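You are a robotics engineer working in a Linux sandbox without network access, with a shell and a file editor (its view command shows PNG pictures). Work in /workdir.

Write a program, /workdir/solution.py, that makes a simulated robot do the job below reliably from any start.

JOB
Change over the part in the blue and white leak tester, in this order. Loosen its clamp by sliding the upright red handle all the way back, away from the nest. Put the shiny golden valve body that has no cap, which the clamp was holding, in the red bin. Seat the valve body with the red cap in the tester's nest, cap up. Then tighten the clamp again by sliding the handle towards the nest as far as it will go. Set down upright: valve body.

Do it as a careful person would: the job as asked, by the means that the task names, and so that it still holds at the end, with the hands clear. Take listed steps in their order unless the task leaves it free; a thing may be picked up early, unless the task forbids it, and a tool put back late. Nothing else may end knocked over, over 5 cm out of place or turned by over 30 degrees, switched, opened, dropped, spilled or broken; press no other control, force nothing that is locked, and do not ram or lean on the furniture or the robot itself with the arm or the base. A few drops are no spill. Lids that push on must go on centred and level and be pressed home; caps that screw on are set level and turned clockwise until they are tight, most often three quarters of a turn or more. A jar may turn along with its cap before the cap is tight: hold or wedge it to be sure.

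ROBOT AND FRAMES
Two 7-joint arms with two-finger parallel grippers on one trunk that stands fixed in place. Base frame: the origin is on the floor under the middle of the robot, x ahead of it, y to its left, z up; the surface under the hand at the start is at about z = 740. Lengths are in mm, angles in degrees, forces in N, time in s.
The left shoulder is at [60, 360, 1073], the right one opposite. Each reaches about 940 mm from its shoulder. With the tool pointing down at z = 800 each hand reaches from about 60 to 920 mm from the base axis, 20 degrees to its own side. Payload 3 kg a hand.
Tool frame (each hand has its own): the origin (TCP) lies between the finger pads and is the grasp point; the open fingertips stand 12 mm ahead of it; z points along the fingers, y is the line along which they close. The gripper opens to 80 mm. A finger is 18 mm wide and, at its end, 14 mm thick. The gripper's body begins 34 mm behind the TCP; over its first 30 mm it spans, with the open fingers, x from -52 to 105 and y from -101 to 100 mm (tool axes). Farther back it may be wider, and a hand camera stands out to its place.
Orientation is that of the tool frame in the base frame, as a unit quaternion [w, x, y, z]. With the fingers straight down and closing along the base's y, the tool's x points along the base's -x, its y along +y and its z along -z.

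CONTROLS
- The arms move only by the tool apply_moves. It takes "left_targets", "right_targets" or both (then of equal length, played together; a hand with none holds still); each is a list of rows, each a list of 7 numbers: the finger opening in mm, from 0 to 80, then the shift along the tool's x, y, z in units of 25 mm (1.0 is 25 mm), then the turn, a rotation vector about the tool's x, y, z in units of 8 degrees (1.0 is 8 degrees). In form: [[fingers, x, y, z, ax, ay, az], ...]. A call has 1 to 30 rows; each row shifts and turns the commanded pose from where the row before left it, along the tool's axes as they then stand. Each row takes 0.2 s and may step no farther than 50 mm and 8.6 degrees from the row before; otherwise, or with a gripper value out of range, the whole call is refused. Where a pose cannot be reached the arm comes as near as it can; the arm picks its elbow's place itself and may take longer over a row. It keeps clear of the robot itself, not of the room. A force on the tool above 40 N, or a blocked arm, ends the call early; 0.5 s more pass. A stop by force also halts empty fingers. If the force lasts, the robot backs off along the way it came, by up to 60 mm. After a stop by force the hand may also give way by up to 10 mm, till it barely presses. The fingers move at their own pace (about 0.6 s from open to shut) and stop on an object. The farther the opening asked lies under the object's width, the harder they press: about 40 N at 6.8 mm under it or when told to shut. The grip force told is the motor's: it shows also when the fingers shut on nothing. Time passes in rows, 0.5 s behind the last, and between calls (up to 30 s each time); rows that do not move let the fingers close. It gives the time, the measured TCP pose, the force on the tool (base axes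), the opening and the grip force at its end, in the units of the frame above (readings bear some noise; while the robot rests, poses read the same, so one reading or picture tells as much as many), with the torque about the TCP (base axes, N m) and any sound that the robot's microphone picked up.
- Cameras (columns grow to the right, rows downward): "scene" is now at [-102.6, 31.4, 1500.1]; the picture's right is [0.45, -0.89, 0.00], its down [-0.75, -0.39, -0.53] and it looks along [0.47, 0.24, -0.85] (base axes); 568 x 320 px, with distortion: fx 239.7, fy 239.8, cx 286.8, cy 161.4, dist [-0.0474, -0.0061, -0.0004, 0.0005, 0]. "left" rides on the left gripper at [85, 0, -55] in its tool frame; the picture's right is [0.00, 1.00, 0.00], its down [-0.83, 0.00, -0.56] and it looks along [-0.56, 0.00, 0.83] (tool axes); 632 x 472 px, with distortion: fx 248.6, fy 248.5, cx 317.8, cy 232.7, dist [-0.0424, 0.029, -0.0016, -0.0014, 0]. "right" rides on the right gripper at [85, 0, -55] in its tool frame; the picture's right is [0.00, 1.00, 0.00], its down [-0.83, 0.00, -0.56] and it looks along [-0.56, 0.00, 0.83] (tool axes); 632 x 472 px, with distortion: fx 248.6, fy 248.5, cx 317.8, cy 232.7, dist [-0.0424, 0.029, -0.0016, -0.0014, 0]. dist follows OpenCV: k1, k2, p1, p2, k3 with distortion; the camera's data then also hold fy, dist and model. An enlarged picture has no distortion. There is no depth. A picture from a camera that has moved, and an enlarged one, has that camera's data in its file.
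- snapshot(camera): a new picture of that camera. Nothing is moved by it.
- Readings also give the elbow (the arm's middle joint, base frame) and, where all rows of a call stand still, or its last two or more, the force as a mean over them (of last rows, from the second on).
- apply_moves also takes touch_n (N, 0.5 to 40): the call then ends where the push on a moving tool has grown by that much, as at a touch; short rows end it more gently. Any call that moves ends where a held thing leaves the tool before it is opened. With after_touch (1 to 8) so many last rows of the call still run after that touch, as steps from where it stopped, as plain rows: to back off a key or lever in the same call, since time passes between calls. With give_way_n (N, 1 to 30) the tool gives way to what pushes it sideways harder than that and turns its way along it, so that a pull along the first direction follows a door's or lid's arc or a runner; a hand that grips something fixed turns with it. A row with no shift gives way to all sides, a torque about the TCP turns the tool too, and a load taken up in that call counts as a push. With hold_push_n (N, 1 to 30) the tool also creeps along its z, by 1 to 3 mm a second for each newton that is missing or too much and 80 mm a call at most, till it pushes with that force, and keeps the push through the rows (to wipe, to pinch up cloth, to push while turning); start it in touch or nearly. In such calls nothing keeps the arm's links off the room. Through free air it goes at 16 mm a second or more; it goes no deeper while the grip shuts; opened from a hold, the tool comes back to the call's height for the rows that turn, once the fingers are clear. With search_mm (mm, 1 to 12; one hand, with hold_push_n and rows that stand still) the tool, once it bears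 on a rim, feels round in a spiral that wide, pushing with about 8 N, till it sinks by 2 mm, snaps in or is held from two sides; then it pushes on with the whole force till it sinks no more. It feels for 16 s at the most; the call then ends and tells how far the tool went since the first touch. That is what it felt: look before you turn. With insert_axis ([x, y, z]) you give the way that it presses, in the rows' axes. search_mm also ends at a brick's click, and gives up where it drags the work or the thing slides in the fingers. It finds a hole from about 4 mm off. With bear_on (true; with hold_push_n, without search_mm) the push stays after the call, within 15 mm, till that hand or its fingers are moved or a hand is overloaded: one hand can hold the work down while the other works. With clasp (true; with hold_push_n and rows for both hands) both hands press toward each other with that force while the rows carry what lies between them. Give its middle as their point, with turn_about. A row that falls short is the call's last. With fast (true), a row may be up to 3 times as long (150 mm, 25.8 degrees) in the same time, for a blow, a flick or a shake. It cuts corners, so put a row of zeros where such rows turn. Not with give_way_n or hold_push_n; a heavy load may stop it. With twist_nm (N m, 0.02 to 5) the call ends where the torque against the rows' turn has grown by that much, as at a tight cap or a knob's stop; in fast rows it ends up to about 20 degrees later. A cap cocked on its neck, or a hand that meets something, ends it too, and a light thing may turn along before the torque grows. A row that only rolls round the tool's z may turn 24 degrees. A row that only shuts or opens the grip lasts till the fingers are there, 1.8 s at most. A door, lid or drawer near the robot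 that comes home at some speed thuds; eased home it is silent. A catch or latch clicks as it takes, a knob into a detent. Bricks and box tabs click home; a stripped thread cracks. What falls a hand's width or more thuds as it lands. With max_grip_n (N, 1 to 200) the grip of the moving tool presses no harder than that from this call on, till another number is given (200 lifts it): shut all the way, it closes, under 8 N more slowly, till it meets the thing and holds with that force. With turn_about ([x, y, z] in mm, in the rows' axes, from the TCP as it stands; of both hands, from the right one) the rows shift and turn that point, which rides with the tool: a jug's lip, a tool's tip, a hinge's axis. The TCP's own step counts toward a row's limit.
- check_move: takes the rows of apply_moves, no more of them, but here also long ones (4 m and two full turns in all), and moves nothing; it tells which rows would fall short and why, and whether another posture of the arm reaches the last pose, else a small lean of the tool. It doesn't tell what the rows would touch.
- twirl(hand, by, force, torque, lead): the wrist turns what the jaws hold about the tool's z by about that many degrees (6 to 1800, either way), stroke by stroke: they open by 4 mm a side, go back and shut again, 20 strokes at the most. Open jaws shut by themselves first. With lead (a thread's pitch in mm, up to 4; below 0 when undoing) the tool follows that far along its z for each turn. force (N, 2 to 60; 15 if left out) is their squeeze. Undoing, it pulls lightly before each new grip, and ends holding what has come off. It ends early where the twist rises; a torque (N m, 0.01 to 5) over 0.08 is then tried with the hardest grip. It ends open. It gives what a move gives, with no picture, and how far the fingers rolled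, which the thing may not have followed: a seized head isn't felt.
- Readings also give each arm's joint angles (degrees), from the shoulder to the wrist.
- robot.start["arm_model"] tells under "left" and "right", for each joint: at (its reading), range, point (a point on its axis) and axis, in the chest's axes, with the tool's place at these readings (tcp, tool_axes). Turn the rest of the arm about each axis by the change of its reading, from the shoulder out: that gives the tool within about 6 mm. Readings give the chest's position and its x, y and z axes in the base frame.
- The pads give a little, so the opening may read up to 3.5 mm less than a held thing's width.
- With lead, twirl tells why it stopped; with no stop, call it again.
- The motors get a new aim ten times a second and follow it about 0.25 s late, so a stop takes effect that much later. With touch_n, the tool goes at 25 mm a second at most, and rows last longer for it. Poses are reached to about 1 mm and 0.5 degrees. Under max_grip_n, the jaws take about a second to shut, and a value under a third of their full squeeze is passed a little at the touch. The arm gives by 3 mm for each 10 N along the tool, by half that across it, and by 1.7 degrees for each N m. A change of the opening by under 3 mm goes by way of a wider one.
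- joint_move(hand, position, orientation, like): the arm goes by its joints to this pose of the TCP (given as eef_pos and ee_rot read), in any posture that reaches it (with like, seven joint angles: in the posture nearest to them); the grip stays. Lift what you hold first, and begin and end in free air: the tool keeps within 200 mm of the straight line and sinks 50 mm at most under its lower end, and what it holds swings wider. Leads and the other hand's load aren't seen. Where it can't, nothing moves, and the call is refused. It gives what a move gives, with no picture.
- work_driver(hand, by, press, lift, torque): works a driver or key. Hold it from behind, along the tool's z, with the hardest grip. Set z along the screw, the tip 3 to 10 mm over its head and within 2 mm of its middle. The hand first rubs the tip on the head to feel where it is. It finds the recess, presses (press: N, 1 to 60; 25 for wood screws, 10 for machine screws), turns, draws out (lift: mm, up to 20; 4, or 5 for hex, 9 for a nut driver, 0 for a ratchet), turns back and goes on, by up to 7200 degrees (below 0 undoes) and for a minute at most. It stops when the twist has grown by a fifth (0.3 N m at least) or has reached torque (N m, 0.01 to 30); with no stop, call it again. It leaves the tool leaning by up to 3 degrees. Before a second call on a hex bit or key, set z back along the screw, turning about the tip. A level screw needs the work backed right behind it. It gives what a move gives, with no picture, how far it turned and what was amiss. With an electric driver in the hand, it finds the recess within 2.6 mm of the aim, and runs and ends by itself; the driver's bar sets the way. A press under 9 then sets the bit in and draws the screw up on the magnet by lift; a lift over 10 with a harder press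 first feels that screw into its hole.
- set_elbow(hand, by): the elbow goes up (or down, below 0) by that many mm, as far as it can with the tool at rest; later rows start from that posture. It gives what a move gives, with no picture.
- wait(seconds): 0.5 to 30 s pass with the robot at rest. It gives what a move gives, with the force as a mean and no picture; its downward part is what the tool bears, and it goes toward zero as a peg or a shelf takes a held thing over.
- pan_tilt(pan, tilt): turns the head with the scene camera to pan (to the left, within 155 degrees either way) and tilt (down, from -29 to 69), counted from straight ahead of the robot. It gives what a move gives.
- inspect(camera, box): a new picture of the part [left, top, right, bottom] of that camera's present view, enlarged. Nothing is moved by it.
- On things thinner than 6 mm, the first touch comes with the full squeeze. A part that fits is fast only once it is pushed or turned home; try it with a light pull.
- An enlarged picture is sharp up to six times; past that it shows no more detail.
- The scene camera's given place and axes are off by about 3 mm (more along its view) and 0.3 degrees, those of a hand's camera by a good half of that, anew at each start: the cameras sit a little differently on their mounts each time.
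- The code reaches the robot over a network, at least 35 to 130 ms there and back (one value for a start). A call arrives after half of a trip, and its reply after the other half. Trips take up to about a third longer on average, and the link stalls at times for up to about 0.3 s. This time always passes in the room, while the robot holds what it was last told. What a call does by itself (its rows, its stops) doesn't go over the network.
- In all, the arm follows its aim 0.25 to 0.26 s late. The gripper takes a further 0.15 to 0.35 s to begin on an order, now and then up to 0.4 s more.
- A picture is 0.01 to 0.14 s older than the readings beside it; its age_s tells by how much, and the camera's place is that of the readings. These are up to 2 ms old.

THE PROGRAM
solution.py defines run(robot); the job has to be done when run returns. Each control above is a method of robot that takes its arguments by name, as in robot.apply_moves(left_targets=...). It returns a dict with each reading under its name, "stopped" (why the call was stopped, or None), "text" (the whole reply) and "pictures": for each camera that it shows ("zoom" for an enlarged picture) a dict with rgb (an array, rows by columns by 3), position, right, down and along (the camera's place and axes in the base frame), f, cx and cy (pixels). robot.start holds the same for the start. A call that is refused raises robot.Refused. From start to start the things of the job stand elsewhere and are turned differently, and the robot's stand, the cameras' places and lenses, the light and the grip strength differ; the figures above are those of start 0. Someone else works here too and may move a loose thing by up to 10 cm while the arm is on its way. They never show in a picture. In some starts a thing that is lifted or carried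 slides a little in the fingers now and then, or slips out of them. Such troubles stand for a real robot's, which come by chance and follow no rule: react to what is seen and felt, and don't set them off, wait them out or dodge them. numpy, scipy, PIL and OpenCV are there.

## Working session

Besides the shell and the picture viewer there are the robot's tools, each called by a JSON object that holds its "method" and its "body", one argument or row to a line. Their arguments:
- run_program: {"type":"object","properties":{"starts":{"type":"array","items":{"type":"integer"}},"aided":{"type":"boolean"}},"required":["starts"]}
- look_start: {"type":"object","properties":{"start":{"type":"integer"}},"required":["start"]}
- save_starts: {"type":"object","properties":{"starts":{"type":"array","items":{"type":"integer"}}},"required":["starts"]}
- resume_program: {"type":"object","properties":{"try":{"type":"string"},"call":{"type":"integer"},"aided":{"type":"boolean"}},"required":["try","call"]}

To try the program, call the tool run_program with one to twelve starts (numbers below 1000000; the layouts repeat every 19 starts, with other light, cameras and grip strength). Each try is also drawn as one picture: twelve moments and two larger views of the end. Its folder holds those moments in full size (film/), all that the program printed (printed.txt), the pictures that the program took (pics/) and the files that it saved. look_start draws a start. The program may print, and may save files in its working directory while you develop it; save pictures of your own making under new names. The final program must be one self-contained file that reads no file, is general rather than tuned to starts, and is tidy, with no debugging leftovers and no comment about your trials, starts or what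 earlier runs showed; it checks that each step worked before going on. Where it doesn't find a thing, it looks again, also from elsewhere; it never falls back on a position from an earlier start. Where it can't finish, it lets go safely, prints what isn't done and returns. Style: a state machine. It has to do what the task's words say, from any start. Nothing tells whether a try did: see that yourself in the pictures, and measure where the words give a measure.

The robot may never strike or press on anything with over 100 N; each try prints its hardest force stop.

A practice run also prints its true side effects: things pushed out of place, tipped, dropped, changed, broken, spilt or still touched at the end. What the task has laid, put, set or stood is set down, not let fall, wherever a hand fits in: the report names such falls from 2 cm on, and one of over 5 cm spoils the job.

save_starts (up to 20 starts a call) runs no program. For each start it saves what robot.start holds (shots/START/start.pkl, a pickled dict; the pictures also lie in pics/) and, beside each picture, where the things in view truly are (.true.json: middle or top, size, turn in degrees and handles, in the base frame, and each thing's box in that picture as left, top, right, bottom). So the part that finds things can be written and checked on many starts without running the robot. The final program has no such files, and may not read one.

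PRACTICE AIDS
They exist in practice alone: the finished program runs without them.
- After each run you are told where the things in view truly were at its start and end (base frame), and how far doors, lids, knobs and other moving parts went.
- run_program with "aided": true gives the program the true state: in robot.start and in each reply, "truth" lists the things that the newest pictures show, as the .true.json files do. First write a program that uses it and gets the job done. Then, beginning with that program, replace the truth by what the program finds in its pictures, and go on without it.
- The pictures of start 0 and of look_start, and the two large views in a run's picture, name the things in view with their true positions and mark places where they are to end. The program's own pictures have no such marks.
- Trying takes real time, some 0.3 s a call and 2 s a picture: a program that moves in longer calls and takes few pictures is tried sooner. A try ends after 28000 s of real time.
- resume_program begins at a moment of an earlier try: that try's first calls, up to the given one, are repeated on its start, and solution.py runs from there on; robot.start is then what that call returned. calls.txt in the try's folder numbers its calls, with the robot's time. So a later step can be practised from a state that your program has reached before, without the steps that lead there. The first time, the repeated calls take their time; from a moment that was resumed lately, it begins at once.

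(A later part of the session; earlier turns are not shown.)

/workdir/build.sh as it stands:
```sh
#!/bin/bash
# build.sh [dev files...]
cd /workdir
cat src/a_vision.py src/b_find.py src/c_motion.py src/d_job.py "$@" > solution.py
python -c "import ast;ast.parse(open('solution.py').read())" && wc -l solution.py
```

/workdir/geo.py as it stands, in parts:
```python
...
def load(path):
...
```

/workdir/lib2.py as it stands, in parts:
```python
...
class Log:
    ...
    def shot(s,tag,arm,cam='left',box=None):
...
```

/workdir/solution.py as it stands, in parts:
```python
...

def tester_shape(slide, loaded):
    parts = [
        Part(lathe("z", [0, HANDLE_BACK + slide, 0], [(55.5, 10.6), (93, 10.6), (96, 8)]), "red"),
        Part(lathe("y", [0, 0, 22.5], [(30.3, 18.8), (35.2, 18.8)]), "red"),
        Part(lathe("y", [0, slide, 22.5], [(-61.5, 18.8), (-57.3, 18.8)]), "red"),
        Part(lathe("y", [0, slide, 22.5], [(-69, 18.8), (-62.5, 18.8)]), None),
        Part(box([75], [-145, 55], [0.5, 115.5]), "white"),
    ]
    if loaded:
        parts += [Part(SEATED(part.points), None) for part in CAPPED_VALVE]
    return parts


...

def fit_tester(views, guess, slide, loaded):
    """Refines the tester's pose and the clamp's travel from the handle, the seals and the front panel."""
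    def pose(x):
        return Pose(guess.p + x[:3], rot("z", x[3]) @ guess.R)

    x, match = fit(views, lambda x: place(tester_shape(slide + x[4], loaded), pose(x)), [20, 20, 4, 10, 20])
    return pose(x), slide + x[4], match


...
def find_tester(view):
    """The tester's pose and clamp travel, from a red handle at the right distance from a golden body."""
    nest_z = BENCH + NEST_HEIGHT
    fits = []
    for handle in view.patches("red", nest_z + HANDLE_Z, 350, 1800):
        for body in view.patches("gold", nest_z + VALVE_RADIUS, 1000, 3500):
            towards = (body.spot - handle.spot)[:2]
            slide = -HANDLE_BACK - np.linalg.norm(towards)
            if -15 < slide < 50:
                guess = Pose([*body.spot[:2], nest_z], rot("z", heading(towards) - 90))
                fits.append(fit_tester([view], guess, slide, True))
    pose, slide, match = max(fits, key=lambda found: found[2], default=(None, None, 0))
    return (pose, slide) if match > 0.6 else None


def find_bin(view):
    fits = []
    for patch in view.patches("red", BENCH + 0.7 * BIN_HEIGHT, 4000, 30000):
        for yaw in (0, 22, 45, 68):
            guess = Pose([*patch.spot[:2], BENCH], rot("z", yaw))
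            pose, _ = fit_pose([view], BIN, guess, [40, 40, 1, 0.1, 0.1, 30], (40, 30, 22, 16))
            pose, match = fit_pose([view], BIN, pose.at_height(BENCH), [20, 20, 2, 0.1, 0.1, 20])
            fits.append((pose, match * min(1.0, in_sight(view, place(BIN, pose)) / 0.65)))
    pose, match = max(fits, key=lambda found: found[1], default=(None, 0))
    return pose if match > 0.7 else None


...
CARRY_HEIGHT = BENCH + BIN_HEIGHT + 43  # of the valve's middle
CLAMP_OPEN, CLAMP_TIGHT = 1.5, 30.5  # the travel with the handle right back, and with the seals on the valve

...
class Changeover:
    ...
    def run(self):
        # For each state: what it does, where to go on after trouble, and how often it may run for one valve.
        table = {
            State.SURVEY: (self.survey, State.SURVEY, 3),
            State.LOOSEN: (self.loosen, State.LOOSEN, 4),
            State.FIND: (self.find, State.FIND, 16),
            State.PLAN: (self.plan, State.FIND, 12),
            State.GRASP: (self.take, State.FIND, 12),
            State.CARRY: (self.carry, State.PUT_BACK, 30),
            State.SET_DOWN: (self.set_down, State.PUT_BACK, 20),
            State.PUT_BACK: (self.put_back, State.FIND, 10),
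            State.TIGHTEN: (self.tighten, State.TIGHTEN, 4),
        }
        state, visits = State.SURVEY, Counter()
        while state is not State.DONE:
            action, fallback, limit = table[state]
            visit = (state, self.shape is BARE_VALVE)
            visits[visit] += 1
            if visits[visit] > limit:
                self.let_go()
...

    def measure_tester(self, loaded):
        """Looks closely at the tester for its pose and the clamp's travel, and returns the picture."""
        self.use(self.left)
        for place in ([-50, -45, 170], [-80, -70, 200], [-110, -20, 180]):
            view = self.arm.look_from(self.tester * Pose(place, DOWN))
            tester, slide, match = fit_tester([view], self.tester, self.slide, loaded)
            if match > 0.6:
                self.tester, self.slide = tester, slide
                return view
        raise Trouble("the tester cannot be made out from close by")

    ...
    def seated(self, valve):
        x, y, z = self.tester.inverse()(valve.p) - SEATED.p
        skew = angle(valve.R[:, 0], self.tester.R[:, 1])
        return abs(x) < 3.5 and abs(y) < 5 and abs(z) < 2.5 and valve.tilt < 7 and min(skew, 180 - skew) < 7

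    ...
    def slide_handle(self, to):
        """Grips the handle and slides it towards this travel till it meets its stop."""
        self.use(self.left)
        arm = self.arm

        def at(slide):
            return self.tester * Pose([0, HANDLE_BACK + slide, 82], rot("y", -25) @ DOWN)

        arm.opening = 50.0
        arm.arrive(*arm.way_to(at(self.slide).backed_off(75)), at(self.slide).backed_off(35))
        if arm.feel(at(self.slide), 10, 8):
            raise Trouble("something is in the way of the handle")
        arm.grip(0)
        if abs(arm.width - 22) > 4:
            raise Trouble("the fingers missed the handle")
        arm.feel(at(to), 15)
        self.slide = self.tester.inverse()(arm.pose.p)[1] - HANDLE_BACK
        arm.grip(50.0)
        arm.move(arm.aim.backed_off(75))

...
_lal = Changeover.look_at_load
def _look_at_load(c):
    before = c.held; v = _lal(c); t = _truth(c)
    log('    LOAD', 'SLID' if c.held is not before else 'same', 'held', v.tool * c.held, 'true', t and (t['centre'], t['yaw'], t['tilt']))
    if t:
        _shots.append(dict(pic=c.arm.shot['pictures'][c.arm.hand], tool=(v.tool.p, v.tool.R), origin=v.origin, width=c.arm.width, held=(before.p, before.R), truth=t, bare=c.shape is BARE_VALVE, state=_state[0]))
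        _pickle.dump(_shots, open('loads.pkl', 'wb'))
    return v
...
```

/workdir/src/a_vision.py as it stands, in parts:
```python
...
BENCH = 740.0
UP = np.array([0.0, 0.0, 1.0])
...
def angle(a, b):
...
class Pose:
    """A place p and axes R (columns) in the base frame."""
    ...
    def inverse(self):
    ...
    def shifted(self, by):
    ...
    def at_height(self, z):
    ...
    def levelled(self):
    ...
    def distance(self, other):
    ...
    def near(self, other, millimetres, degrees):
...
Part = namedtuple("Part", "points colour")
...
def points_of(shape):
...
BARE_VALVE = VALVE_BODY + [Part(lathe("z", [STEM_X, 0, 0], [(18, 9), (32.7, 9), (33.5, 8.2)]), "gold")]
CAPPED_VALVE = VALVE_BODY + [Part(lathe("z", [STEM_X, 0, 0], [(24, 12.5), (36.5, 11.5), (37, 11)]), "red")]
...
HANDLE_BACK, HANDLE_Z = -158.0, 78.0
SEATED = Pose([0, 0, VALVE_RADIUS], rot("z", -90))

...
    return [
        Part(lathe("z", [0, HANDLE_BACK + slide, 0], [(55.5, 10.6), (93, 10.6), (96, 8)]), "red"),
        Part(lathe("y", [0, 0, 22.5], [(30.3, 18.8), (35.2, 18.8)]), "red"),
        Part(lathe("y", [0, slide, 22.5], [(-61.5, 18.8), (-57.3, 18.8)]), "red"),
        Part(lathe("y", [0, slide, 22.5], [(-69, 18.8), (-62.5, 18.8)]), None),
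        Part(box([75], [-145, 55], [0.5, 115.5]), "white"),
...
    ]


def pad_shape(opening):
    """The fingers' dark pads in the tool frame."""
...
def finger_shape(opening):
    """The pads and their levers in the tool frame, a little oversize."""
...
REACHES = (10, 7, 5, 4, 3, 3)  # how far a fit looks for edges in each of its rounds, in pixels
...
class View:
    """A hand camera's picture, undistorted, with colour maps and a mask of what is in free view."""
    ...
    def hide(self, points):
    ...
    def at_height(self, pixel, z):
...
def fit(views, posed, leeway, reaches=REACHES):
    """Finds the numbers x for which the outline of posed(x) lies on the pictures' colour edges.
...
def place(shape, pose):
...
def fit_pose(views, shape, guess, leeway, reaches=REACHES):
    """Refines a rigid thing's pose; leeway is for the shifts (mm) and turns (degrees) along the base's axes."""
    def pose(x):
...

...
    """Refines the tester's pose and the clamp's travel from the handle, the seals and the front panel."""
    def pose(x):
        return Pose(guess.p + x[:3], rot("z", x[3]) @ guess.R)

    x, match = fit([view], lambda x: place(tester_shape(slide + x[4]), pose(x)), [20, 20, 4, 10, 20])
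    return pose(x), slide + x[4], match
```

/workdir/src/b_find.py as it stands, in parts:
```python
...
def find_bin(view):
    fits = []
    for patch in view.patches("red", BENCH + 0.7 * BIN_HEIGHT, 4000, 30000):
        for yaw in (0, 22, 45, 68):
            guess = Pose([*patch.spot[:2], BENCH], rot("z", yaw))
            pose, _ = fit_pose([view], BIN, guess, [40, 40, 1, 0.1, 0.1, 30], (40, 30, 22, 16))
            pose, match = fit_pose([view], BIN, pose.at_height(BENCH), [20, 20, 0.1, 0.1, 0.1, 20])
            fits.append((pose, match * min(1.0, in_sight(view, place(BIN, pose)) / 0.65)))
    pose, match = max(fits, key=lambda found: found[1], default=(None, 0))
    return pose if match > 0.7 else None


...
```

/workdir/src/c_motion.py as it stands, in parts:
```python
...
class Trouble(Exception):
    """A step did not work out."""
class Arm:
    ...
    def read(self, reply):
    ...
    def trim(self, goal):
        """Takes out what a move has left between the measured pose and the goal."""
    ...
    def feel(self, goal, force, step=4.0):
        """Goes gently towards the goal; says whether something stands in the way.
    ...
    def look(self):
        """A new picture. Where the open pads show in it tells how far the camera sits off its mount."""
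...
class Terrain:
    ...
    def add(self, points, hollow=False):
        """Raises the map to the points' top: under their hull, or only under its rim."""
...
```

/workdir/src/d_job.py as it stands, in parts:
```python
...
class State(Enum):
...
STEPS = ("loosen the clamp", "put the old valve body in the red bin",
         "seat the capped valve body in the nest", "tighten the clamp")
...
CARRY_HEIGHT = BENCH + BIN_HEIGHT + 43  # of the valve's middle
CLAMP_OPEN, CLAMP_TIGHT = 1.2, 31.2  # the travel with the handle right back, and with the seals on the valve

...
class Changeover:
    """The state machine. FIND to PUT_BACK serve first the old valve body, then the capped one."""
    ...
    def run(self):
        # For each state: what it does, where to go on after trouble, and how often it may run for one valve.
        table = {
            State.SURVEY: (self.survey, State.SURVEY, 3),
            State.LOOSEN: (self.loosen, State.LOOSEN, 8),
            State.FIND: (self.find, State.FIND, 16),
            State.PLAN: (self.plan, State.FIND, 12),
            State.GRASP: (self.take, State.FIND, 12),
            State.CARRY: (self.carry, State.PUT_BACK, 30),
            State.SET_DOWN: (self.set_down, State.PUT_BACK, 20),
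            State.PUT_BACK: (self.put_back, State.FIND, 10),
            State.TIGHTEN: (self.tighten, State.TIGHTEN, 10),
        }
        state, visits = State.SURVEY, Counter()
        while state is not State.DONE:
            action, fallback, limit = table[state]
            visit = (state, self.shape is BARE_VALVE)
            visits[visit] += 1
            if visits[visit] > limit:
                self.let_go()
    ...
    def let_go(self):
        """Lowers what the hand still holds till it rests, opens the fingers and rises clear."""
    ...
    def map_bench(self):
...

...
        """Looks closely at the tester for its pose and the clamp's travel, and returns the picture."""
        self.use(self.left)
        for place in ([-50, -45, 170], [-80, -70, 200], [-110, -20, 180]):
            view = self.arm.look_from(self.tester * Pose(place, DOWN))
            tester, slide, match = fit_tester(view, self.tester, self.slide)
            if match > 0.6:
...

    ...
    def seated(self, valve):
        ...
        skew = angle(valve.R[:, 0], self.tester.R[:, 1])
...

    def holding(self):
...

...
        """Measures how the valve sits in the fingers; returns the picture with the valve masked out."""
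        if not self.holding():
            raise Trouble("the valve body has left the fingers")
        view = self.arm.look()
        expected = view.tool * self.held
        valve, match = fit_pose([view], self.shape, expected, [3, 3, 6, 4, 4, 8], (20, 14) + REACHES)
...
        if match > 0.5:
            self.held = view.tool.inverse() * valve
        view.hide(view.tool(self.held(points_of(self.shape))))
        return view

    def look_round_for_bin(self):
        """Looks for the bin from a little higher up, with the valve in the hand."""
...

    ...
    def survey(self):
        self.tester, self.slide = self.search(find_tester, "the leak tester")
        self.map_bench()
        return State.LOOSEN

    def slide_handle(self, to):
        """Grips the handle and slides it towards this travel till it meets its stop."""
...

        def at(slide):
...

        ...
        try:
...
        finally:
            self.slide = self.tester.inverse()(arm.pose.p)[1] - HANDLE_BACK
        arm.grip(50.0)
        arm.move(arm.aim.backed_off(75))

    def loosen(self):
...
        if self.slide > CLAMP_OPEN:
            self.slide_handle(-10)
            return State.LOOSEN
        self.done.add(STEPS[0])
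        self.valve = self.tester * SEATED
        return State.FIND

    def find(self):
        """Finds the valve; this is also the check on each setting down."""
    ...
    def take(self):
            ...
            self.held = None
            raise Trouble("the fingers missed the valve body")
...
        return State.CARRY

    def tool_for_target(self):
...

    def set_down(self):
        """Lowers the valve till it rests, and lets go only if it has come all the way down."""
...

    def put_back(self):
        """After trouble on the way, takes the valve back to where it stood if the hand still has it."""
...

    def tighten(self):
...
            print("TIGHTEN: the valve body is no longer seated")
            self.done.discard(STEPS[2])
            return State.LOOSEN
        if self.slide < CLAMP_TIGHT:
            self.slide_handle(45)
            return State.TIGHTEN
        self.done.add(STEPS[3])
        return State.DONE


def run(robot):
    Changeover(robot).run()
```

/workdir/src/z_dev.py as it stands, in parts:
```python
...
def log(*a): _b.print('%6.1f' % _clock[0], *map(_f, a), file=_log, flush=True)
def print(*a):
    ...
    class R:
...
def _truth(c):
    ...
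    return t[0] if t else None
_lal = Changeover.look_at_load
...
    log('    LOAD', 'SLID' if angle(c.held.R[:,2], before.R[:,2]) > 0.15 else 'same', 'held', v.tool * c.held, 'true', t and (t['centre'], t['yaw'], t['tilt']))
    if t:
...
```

```bash
cd /workdir; grep -h -B1 "LOAD SLID" runs/016_start2[0-5]/log.txt | grep -v '^--' | cut -c1-150; echo;  grep -v "look \|cpu\|bin None" runs/016_start23/log.txt | awk '/SET_DOWN/{f=1} f' | grep -v "valve fit" | cut -c1-150 | head -34
```

```text
  55.3     valve fit [([ 362.1 -239.8  783.6] yaw -90.2 tilt 2.0), 0.86] moved [-0.9  2.   1.7]
  55.3     LOAD SLID held ([ 362.1 -239.8  783.6] yaw -90.2 tilt 2.0) true [[362.00, -240.00, 789.00], -90.00, 1]
 128.7     valve fit [([ 361.4 -242.3  783.4] yaw -90.5 tilt 1.4), 0.88] moved [-1.1 -1.5  1.7]
 128.7     LOAD SLID held ([ 361.4 -242.3  783.4] yaw -90.5 tilt 1.4) true [[362.00, -243.00, 789.00], -90.00, 0]

  50.9 SET_DOWN valve ([740.8 135.5 788.1] yaw -90.0 tilt 0.0)
  52.1     l 2 to [ 365.6 -243.7  877.7] yaw -0 lean 0 err [-0.2 -0.9  1.8] w 17.60 F [-0.50, 0.40, -3.30]  
  55.3     l 13 to [ 365.6 -243.7  814. ] yaw -0 lean 0 err [-1.  -2.3  2.3] w 17.60 F [0.00, 0.30, -3.20]  
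  55.3     LOAD SLID held ([ 362.1 -239.8  783.6] yaw -90.2 tilt 2.0) true [[362.00, -240.00, 789.00], -90.00, 1]
  56.4     l 2 to [ 367.6 -245.8  812.1] yaw -0 lean 2 err [ 0.9  0.6 -0. ] w 17.60 F [-0.10, -0.90, -2.90]  
  58.3     l 10 to [ 367.6 -245.8  784.1] yaw -0 lean 2 err [ 1.3  0.7 14.7] w 17.60 F [0.30, -0.10, -3.30] TOUCH 
  59.4     l 5 to [ 367.6 -245.8  784.1] yaw -0 lean 2 err [ 1.4  0.7 14.7] w 17.60 F [-0.20, -0.50, -2.70] TOUCH 
  59.4     LOAD same held ([ 365.3 -238.8  766. ] yaw -89.9 tilt 0.0) true [[365.00, -239.00, 771.00], -90.00, 2]
  59.4 CARRY valve ([740.8 135.5 788.1] yaw -90.0 tilt 0.0)
  61.5     l 7 to [ 369.  -245.1  875.8] yaw 0 lean 2 err [-0.9  1.5  0. ] w 17.60 F [-0.10, -0.30, -3.40]  
  61.5     LOAD same held ([ 364.2 -237.3  842.9] yaw -90.0 tilt 0.0) true [[364.00, -238.00, 848.00], -89.00, 2]
  62.6     l 2 to [ 367.6 -245.8  875.8] yaw -0 lean 2 err [-0.2  1.4 -0.1] w 17.60 F [0.70, 0.10, -3.30]  
  62.6     LOAD same held ([ 363.4 -238.3  842.8] yaw -90.5 tilt 0.0) true [[364.00, -239.00, 849.00], -90.00, 2]
  62.6     bin ([ 362.8 -240.   738.3] yaw 24.0 tilt 0.0)
  62.6 SET_DOWN valve ([740.8 135.5 788.1] yaw -90.0 tilt 0.0)
  63.9     l 2 to [ 367.6 -245.8  875.8] yaw -0 lean 2 err [ 0.8 -0.7 -1.1] w 17.60 F [0.20, 0.10, -3.40]  
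  67.1     l 13 to [ 367.6 -245.8  812.1] yaw -0 lean 2 err [-0.4 -1.6 -1.4] w 17.60 F [0.20, -0.40, -2.70]  
  67.1     LOAD same held ([ 363.4 -241.1  777.8] yaw -90.0 tilt 0.1) true [[364.00, -241.00, 783.00], -90.00, 2]
  68.2     l 2 to [ 367.6 -245.8  812.1] yaw -0 lean 2 err [ 0.7 -0.1 -0.5] w 17.60 F [0.10, -0.60, -2.30]  
  70.2     l 10 to [ 367.6 -245.8  784.1] yaw -0 lean 2 err [ 1.1  0.2 14.6] w 17.60 F [-0.10, 0.30, -1.10] TOUCH 
  71.3     l 5 to [ 367.6 -245.8  784.1] yaw -0 lean 2 err [ 1.1  0.1 14.6] w 17.60 F [0.10, -0.40, -2.30] TOUCH 
  71.3     LOAD same held ([ 364.7 -239.7  765.9] yaw -90.0 tilt 0.0) true [[365.00, -240.00, 771.00], -89.00, 2]
  71.3 CARRY valve ([740.8 135.5 788.1] yaw -90.0 tilt 0.0)
  73.5     l 7 to [ 368.7 -245.7  875.8] yaw 0 lean 2 err [-0.6  0.3 -0.8] w 17.60 F [0.00, 0.30, -2.70]  
  73.5     LOAD same held ([ 364.3 -239.2  842.4] yaw -89.9 tilt 0.0) true [[364.00, -240.00, 848.00], -90.00, 2]
  74.6     l 2 to [ 367.6 -245.8  875.8] yaw -0 lean 2 err [-0.2  0.4 -1.6] w 17.60 F [0.50, 0.20, -3.30]  
  74.6     LOAD same held ([ 363.2 -239.3  841.3] yaw -90.0 tilt 0.0) true [[363.00, -240.00, 847.00], -90.00, 2]
  74.6     bin ([ 362.5 -240.1  738.6] yaw 24.0 tilt 0.1)
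  74.6 SET_DOWN valve ([740.8 135.5 788.1] yaw -90.0 tilt 0.0)
  75.8     l 2 to [ 367.6 -245.8  875.8] yaw -0 lean 2 err [-0.1  0.   0. ] w 17.60 F [1.00, 0.10, -2.30]  
  79.0     l 13 to [ 367.6 -245.8  812.1] yaw -0 lean 2 err [0.7 1.6 1.9] w 17.60 F [-0.80, -0.60, -2.40]  
  79.0     LOAD same held ([ 364.6 -238.   780.2] yaw -90.4 tilt 0.1) true [[365.00, -238.00, 786.00], -90.00, 2]
  80.1     l 2 to [ 367.6 -245.8  812.1] yaw -0 lean 2 err [ 0.3  0.  -0.6] w 17.60 F [-0.70, 0.20, -2.50]  
  81.9     l 10 to [ 367.6 -245.8  784.1] yaw -0 lean 2 err [ 0.2 -0.6 14.8] w 17.60 F [0.50, 0.10, -2.30] TOUCH 
```

```bash
cd /workdir
python - <<'E'
p='src/d_job.py';s=open(p).read()
def cut(a,b): return s[s.index(a):s.index(b)]
s=s.replace(cut("    def look_at_load","    def look_round_for_bin"),'''    def look_at_load(self, lifted=True):
        """Measures how the valve sits in the fingers; returns the picture with the valve masked out."""
        if not self.holding():
            raise Trouble("the valve body has left the fingers")
        view = self.arm.look()
        expected = view.tool * self.held
        valve, match = fit_pose([view], self.shape, expected, [3, 3, 6, 4, 4, 8], (20, 14) + REACHES)
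        # A valve that stood level keeps its tilt in the fingers until it slides; the picture is less exact.
        if self.valve.tilt < 1 and (not lifted or valve.near(expected, 2.5, 5)):
            valve, match = fit_pose([view], self.shape, expected, [3, 3, 3, 0.1, 0.1, 4])
        if match > 0.5:
            self.held = view.tool.inverse() * valve
        view.hide(view.tool(self.held(points_of(self.shape))))
        return view

''')
s=s.replace('''            raise Trouble("the fingers missed the valve body")
''','''            raise Trouble("the fingers missed the valve body")
        self.look_at_load(lifted=False)
''')
s=s.replace("return abs(x) < 3.5 and abs(y) < 5 and abs(z) < 2.5 and valve.tilt < 7 and min(skew, 180 - skew) < 7",
 "return abs(x) < 6 and abs(y) < 8 and abs(z) < 3.5 and valve.tilt < 8 and min(skew, 180 - skew) < 8")
s=s.replace('''        self.map_bench()
        self.measure_tester(True)
        self.valve = self.tester * SEATED
''','''        self.map_bench()
''')
s=s.replace('''        arm.feel(at(to), 15)
''','''        arm.feel(at(to), 15, 2)
''')
s=s.replace(cut("    def loosen(self)","    def find(self)"),'''    def loosen(self):
        self.measure_tester()
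        if self.slide > CLAMP_OPEN:
            self.slide_handle(-10)
            return State.LOOSEN
        self.done.add(STEPS[0])
        self.valve = self.tester * SEATED
        return State.FIND

''')
s=s.replace(cut("    def tighten(self)","def run(robot)"),'''    def tighten(self):
        valve, match = fit_pose([self.measure_tester()], CAPPED_VALVE, self.valve, [3, 5, 1, 3, 3, 3])
        if match < 0.55 or not self.seated(valve):
            print("TIGHTEN: the valve body is no longer seated")
            self.done.discard(STEPS[2])
            return State.LOOSEN
        if self.slide < CLAMP_TIGHT:
            self.slide_handle(45)
            return State.TIGHTEN
        self.done.add(STEPS[3])
        return State.DONE


''')
s=s.replace("def measure_tester(self, loaded):","def measure_tester(self):").replace("fit_tester([view], self.tester, self.slide, loaded)","fit_tester(view, self.tester, self.slide)")
s=s.replace("CLAMP_OPEN, CLAMP_TIGHT = 1.5, 30.5","CLAMP_OPEN, CLAMP_TIGHT = 1.2, 31.2")
s=s.replace("State.LOOSEN: (self.loosen, State.LOOSEN, 4)","State.LOOSEN: (self.loosen, State.LOOSEN, 8)").replace("State.TIGHTEN: (self.tighten, State.TIGHTEN, 4)","State.TIGHTEN: (self.tighten, State.TIGHTEN, 10)")
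s=s.replace('''        arm.feel(at(to), 15, 2)
        self.slide = self.tester.inverse()(arm.pose.p)[1] - HANDLE_BACK
''','''        try:
            arm.feel(at(to), 15, 2)
        finally:
            self.slide = self.tester.inverse()(arm.pose.p)[1] - HANDLE_BACK
''')
open(p,'w').write(s)

p='src/a_vision.py';s=open(p).read()
s=s.replace("def tester_shape(slide, loaded):\n    parts = [","def tester_shape(slide):\n    return [")
s=s.replace('''"white"),
    ]
    if loaded:
        parts += [Part(SEATED(part.points), None) for part in CAPPED_VALVE]
    return parts
''','''"white"),
        *(Part(SEATED(part.points), None) for part in CAPPED_VALVE),
    ]
''')
s=s.replace("def fit_tester(views, guess, slide, loaded):","def fit_tester(view, guess, slide):").replace("fit(views, lambda x: place(tester_shape(slide + x[4], loaded), pose(x))","fit([view], lambda x: place(tester_shape(slide + x[4]), pose(x))")
open(p,'w').write(s)
p='src/b_find.py';s=open(p).read()
s=s.replace("fit_tester([view], guess, slide, True)","fit_tester(view, guess, slide)")
s=s.replace("pose.at_height(BENCH), [20, 20, 2, 0.1, 0.1, 20])","pose.at_height(BENCH), [20, 20, 0.1, 0.1, 0.1, 20])")
open(p,'w').write(s)
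p='src/z_dev.py';s=open(p).read()
s=s.replace("def _look_at_load(c):\n    before = c.held; v = _lal(c); t = _truth(c)","def _look_at_load(c, **k):\n    before = c.held; v = _lal(c, **k); t = _truth(c)")
s=s.replace("'SLID' if c.held is not before else 'same'","'SLID' if angle(c.held.R[:,2], before.R[:,2]) > 0.15 else 'same'")
open(p,'w').write(s)
E
cat > t21.py <<'E'
import glob,pickle,sys
for f in sorted(glob.glob('/workdir/src/[a-d]_*.py')):exec(open(f).read())
for f in sorted(glob.glob('runs/%s_start*/loads.pkl'%sys.argv[1])):
    out=[];ref=None;last=None
    for x in pickle.load(open(f,'rb')):
        tool=Pose(*x['tool']);v=View(x['pic'],tool);v.origin=x['origin']
        for p in finger_shape(x['width']):v.hide(tool(p))
        shape=BARE_VALVE if x['bare'] else CAPPED_VALVE
        e=tool*Pose(*x['held'])
        if x['truth']['tilt']>0 or e.tilt>1: continue
        e=e.levelled()
        a,m=fit_pose([v],shape,e,[3,3,3,.1,.1,4])
        b,m2=fit_pose([v],shape,a,[3,3,6,4,4,8],(20,14)+REACHES)
        out.append('%s%d:%.1f/%.1f/%.1f'%('b' if x['bare'] else 'c',a.p[2],np.degrees(b.R[0,2]),np.degrees(b.R[1,2]),b.distance(a)))
    print(f[5:16],' '.join(out[:10]))
E
python t21.py 016; ./build.sh src/z_dev.py
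```

```text
016_start20 b843:-0.9/1.0/0.3 b843:-1.0/0.5/0.3 b782:-3.2/-0.5/0.6 b765:-2.7/-0.7/0.7 c843:-1.5/-0.2/0.5 c842:-0.9/0.0/0.3 c808:-0.2/-0.4/0.1 c789:-0.3/-1.0/0.3
016_start21 b782:-2.3/-0.9/0.7 b765:-1.8/-0.6/0.5 c843:-1.8/-0.6/0.6 c845:-1.3/-0.2/0.4 c806:-0.5/-0.5/0.2 c789:-0.1/-0.7/0.2
016_start22 b843:-0.8/0.0/0.2 b842:-1.0/0.7/0.2
016_start23 b843:-1.2/0.4/0.3 b840:-0.3/0.2/0.2 b783:-1.1/-0.8/0.3 c789:-0.1/-0.7/0.2
016_start24 b843:-1.0/0.5/0.2 b844:-1.4/-0.3/0.6 b779:-1.5/-0.7/0.4 b765:-2.3/-0.5/0.5 c848:-1.7/-0.6/0.6 c844:-0.8/-0.3/0.3 c806:-0.3/-0.7/0.2 c788:-0.1/-1.0/0.3
016_start25 c789:-0.4/-0.8/0.2
1151 solution.py
```

```bash
cd /workdir
python - <<'E'
p='src/d_job.py';s=open(p).read()
def cut(a,b): return s[s.index(a):s.index(b)]
s=s.replace(cut("    def look_at_load","    def look_round_for_bin"),'''    def see_load(self):
        """A new picture, the held valve's pose in it, and whether it has slid in the fingers."""
        if not self.holding():
            raise Trouble("the valve body has left the fingers")
        view = self.arm.look()
        expected = view.tool * self.held
        valve, match = fit_pose([view], self.shape, expected, [3, 3, 6, 4, 4, 8], (20, 14) + REACHES)
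        if match < 0.5:
            return view, expected, False
        return view, valve, not valve.near(expected, 2.5, 5)

    def measure_load(self, lifted=True):
        """Updates how the valve sits in the fingers; returns the picture with the valve masked out."""
        view, valve, slid = self.see_load()
        # A valve that stood level keeps its tilt in the fingers until it slides; the picture tells it less well.
        if self.valve.tilt < 1 and not (lifted and slid):
            valve, _ = fit_pose([view], self.shape, view.tool * self.held, [3, 3, 3, 0.1, 0.1, 4])
        self.held = view.tool.inverse() * valve
        view.hide(valve(points_of(self.shape)))
        return view

''')
s=s.replace(cut("    def set_down(self)","    def put_back"),'''    def lower(self):
        """Lowers the valve till it rests; says whether it has come all the way down without sliding."""
        arm, tool = self.arm, self.tool_for_target()
        arm.trim(tool.shifted((CARRY_HEIGHT - self.target.p[2]) * UP))
        if arm.feel(tool.shifted(18 * UP), 6, 5):
            return False
        arm.trim(tool.shifted(18 * UP))
        arm.feel(tool.shifted(-10 * UP), 4, 3)
        _, _, slid = self.see_load()
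        return not slid and arm.pose.p[2] < tool.p[2] + 4

    def set_down(self):
        if not self.lower():
            self.misses += 1
            if self.misses % 4 == 0:
                raise Trouble("the valve body does not come to rest in its place")
            return State.CARRY
        self.valve, self.held = self.arm.pose * self.held, None
        self.let_go()
        return State.FIND

''')
s=s.replace("self.look_at_load(","self.measure_load(")
open(p,'w').write(s)
p='src/z_dev.py';s=open(p).read()
s=s[:s.index("_lal = Changeover")]+'''_lal = Changeover.see_load
def _see_load(c):
    r = v, valve, slid = _lal(c); t = _truth(c)
    log('    LOAD', 'SLID' if slid else 'same', 'exp', v.tool * c.held, 'seen', valve, 'roll %.1f' % np.degrees(valve.R[0, 2]), 'true', t and (t['centre'], t['yaw'], t['tilt']))
    if t:
        _shots.append(dict(pic=c.arm.shot['pictures'][c.arm.hand], tool=(v.tool.p, v.tool.R), origin=v.origin, width=c.arm.width, held=(c.held.p, c.held.R), truth=t, bare=c.shape is BARE_VALVE, state=_state[0]))
        _pickle.dump(_shots, open('loads.pkl', 'wb'))
    return r
Changeover.see_load = _see_load
'''
open(p,'w').write(s)
E
./build.sh src/z_dev.py
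```

```text
1159 solution.py
```

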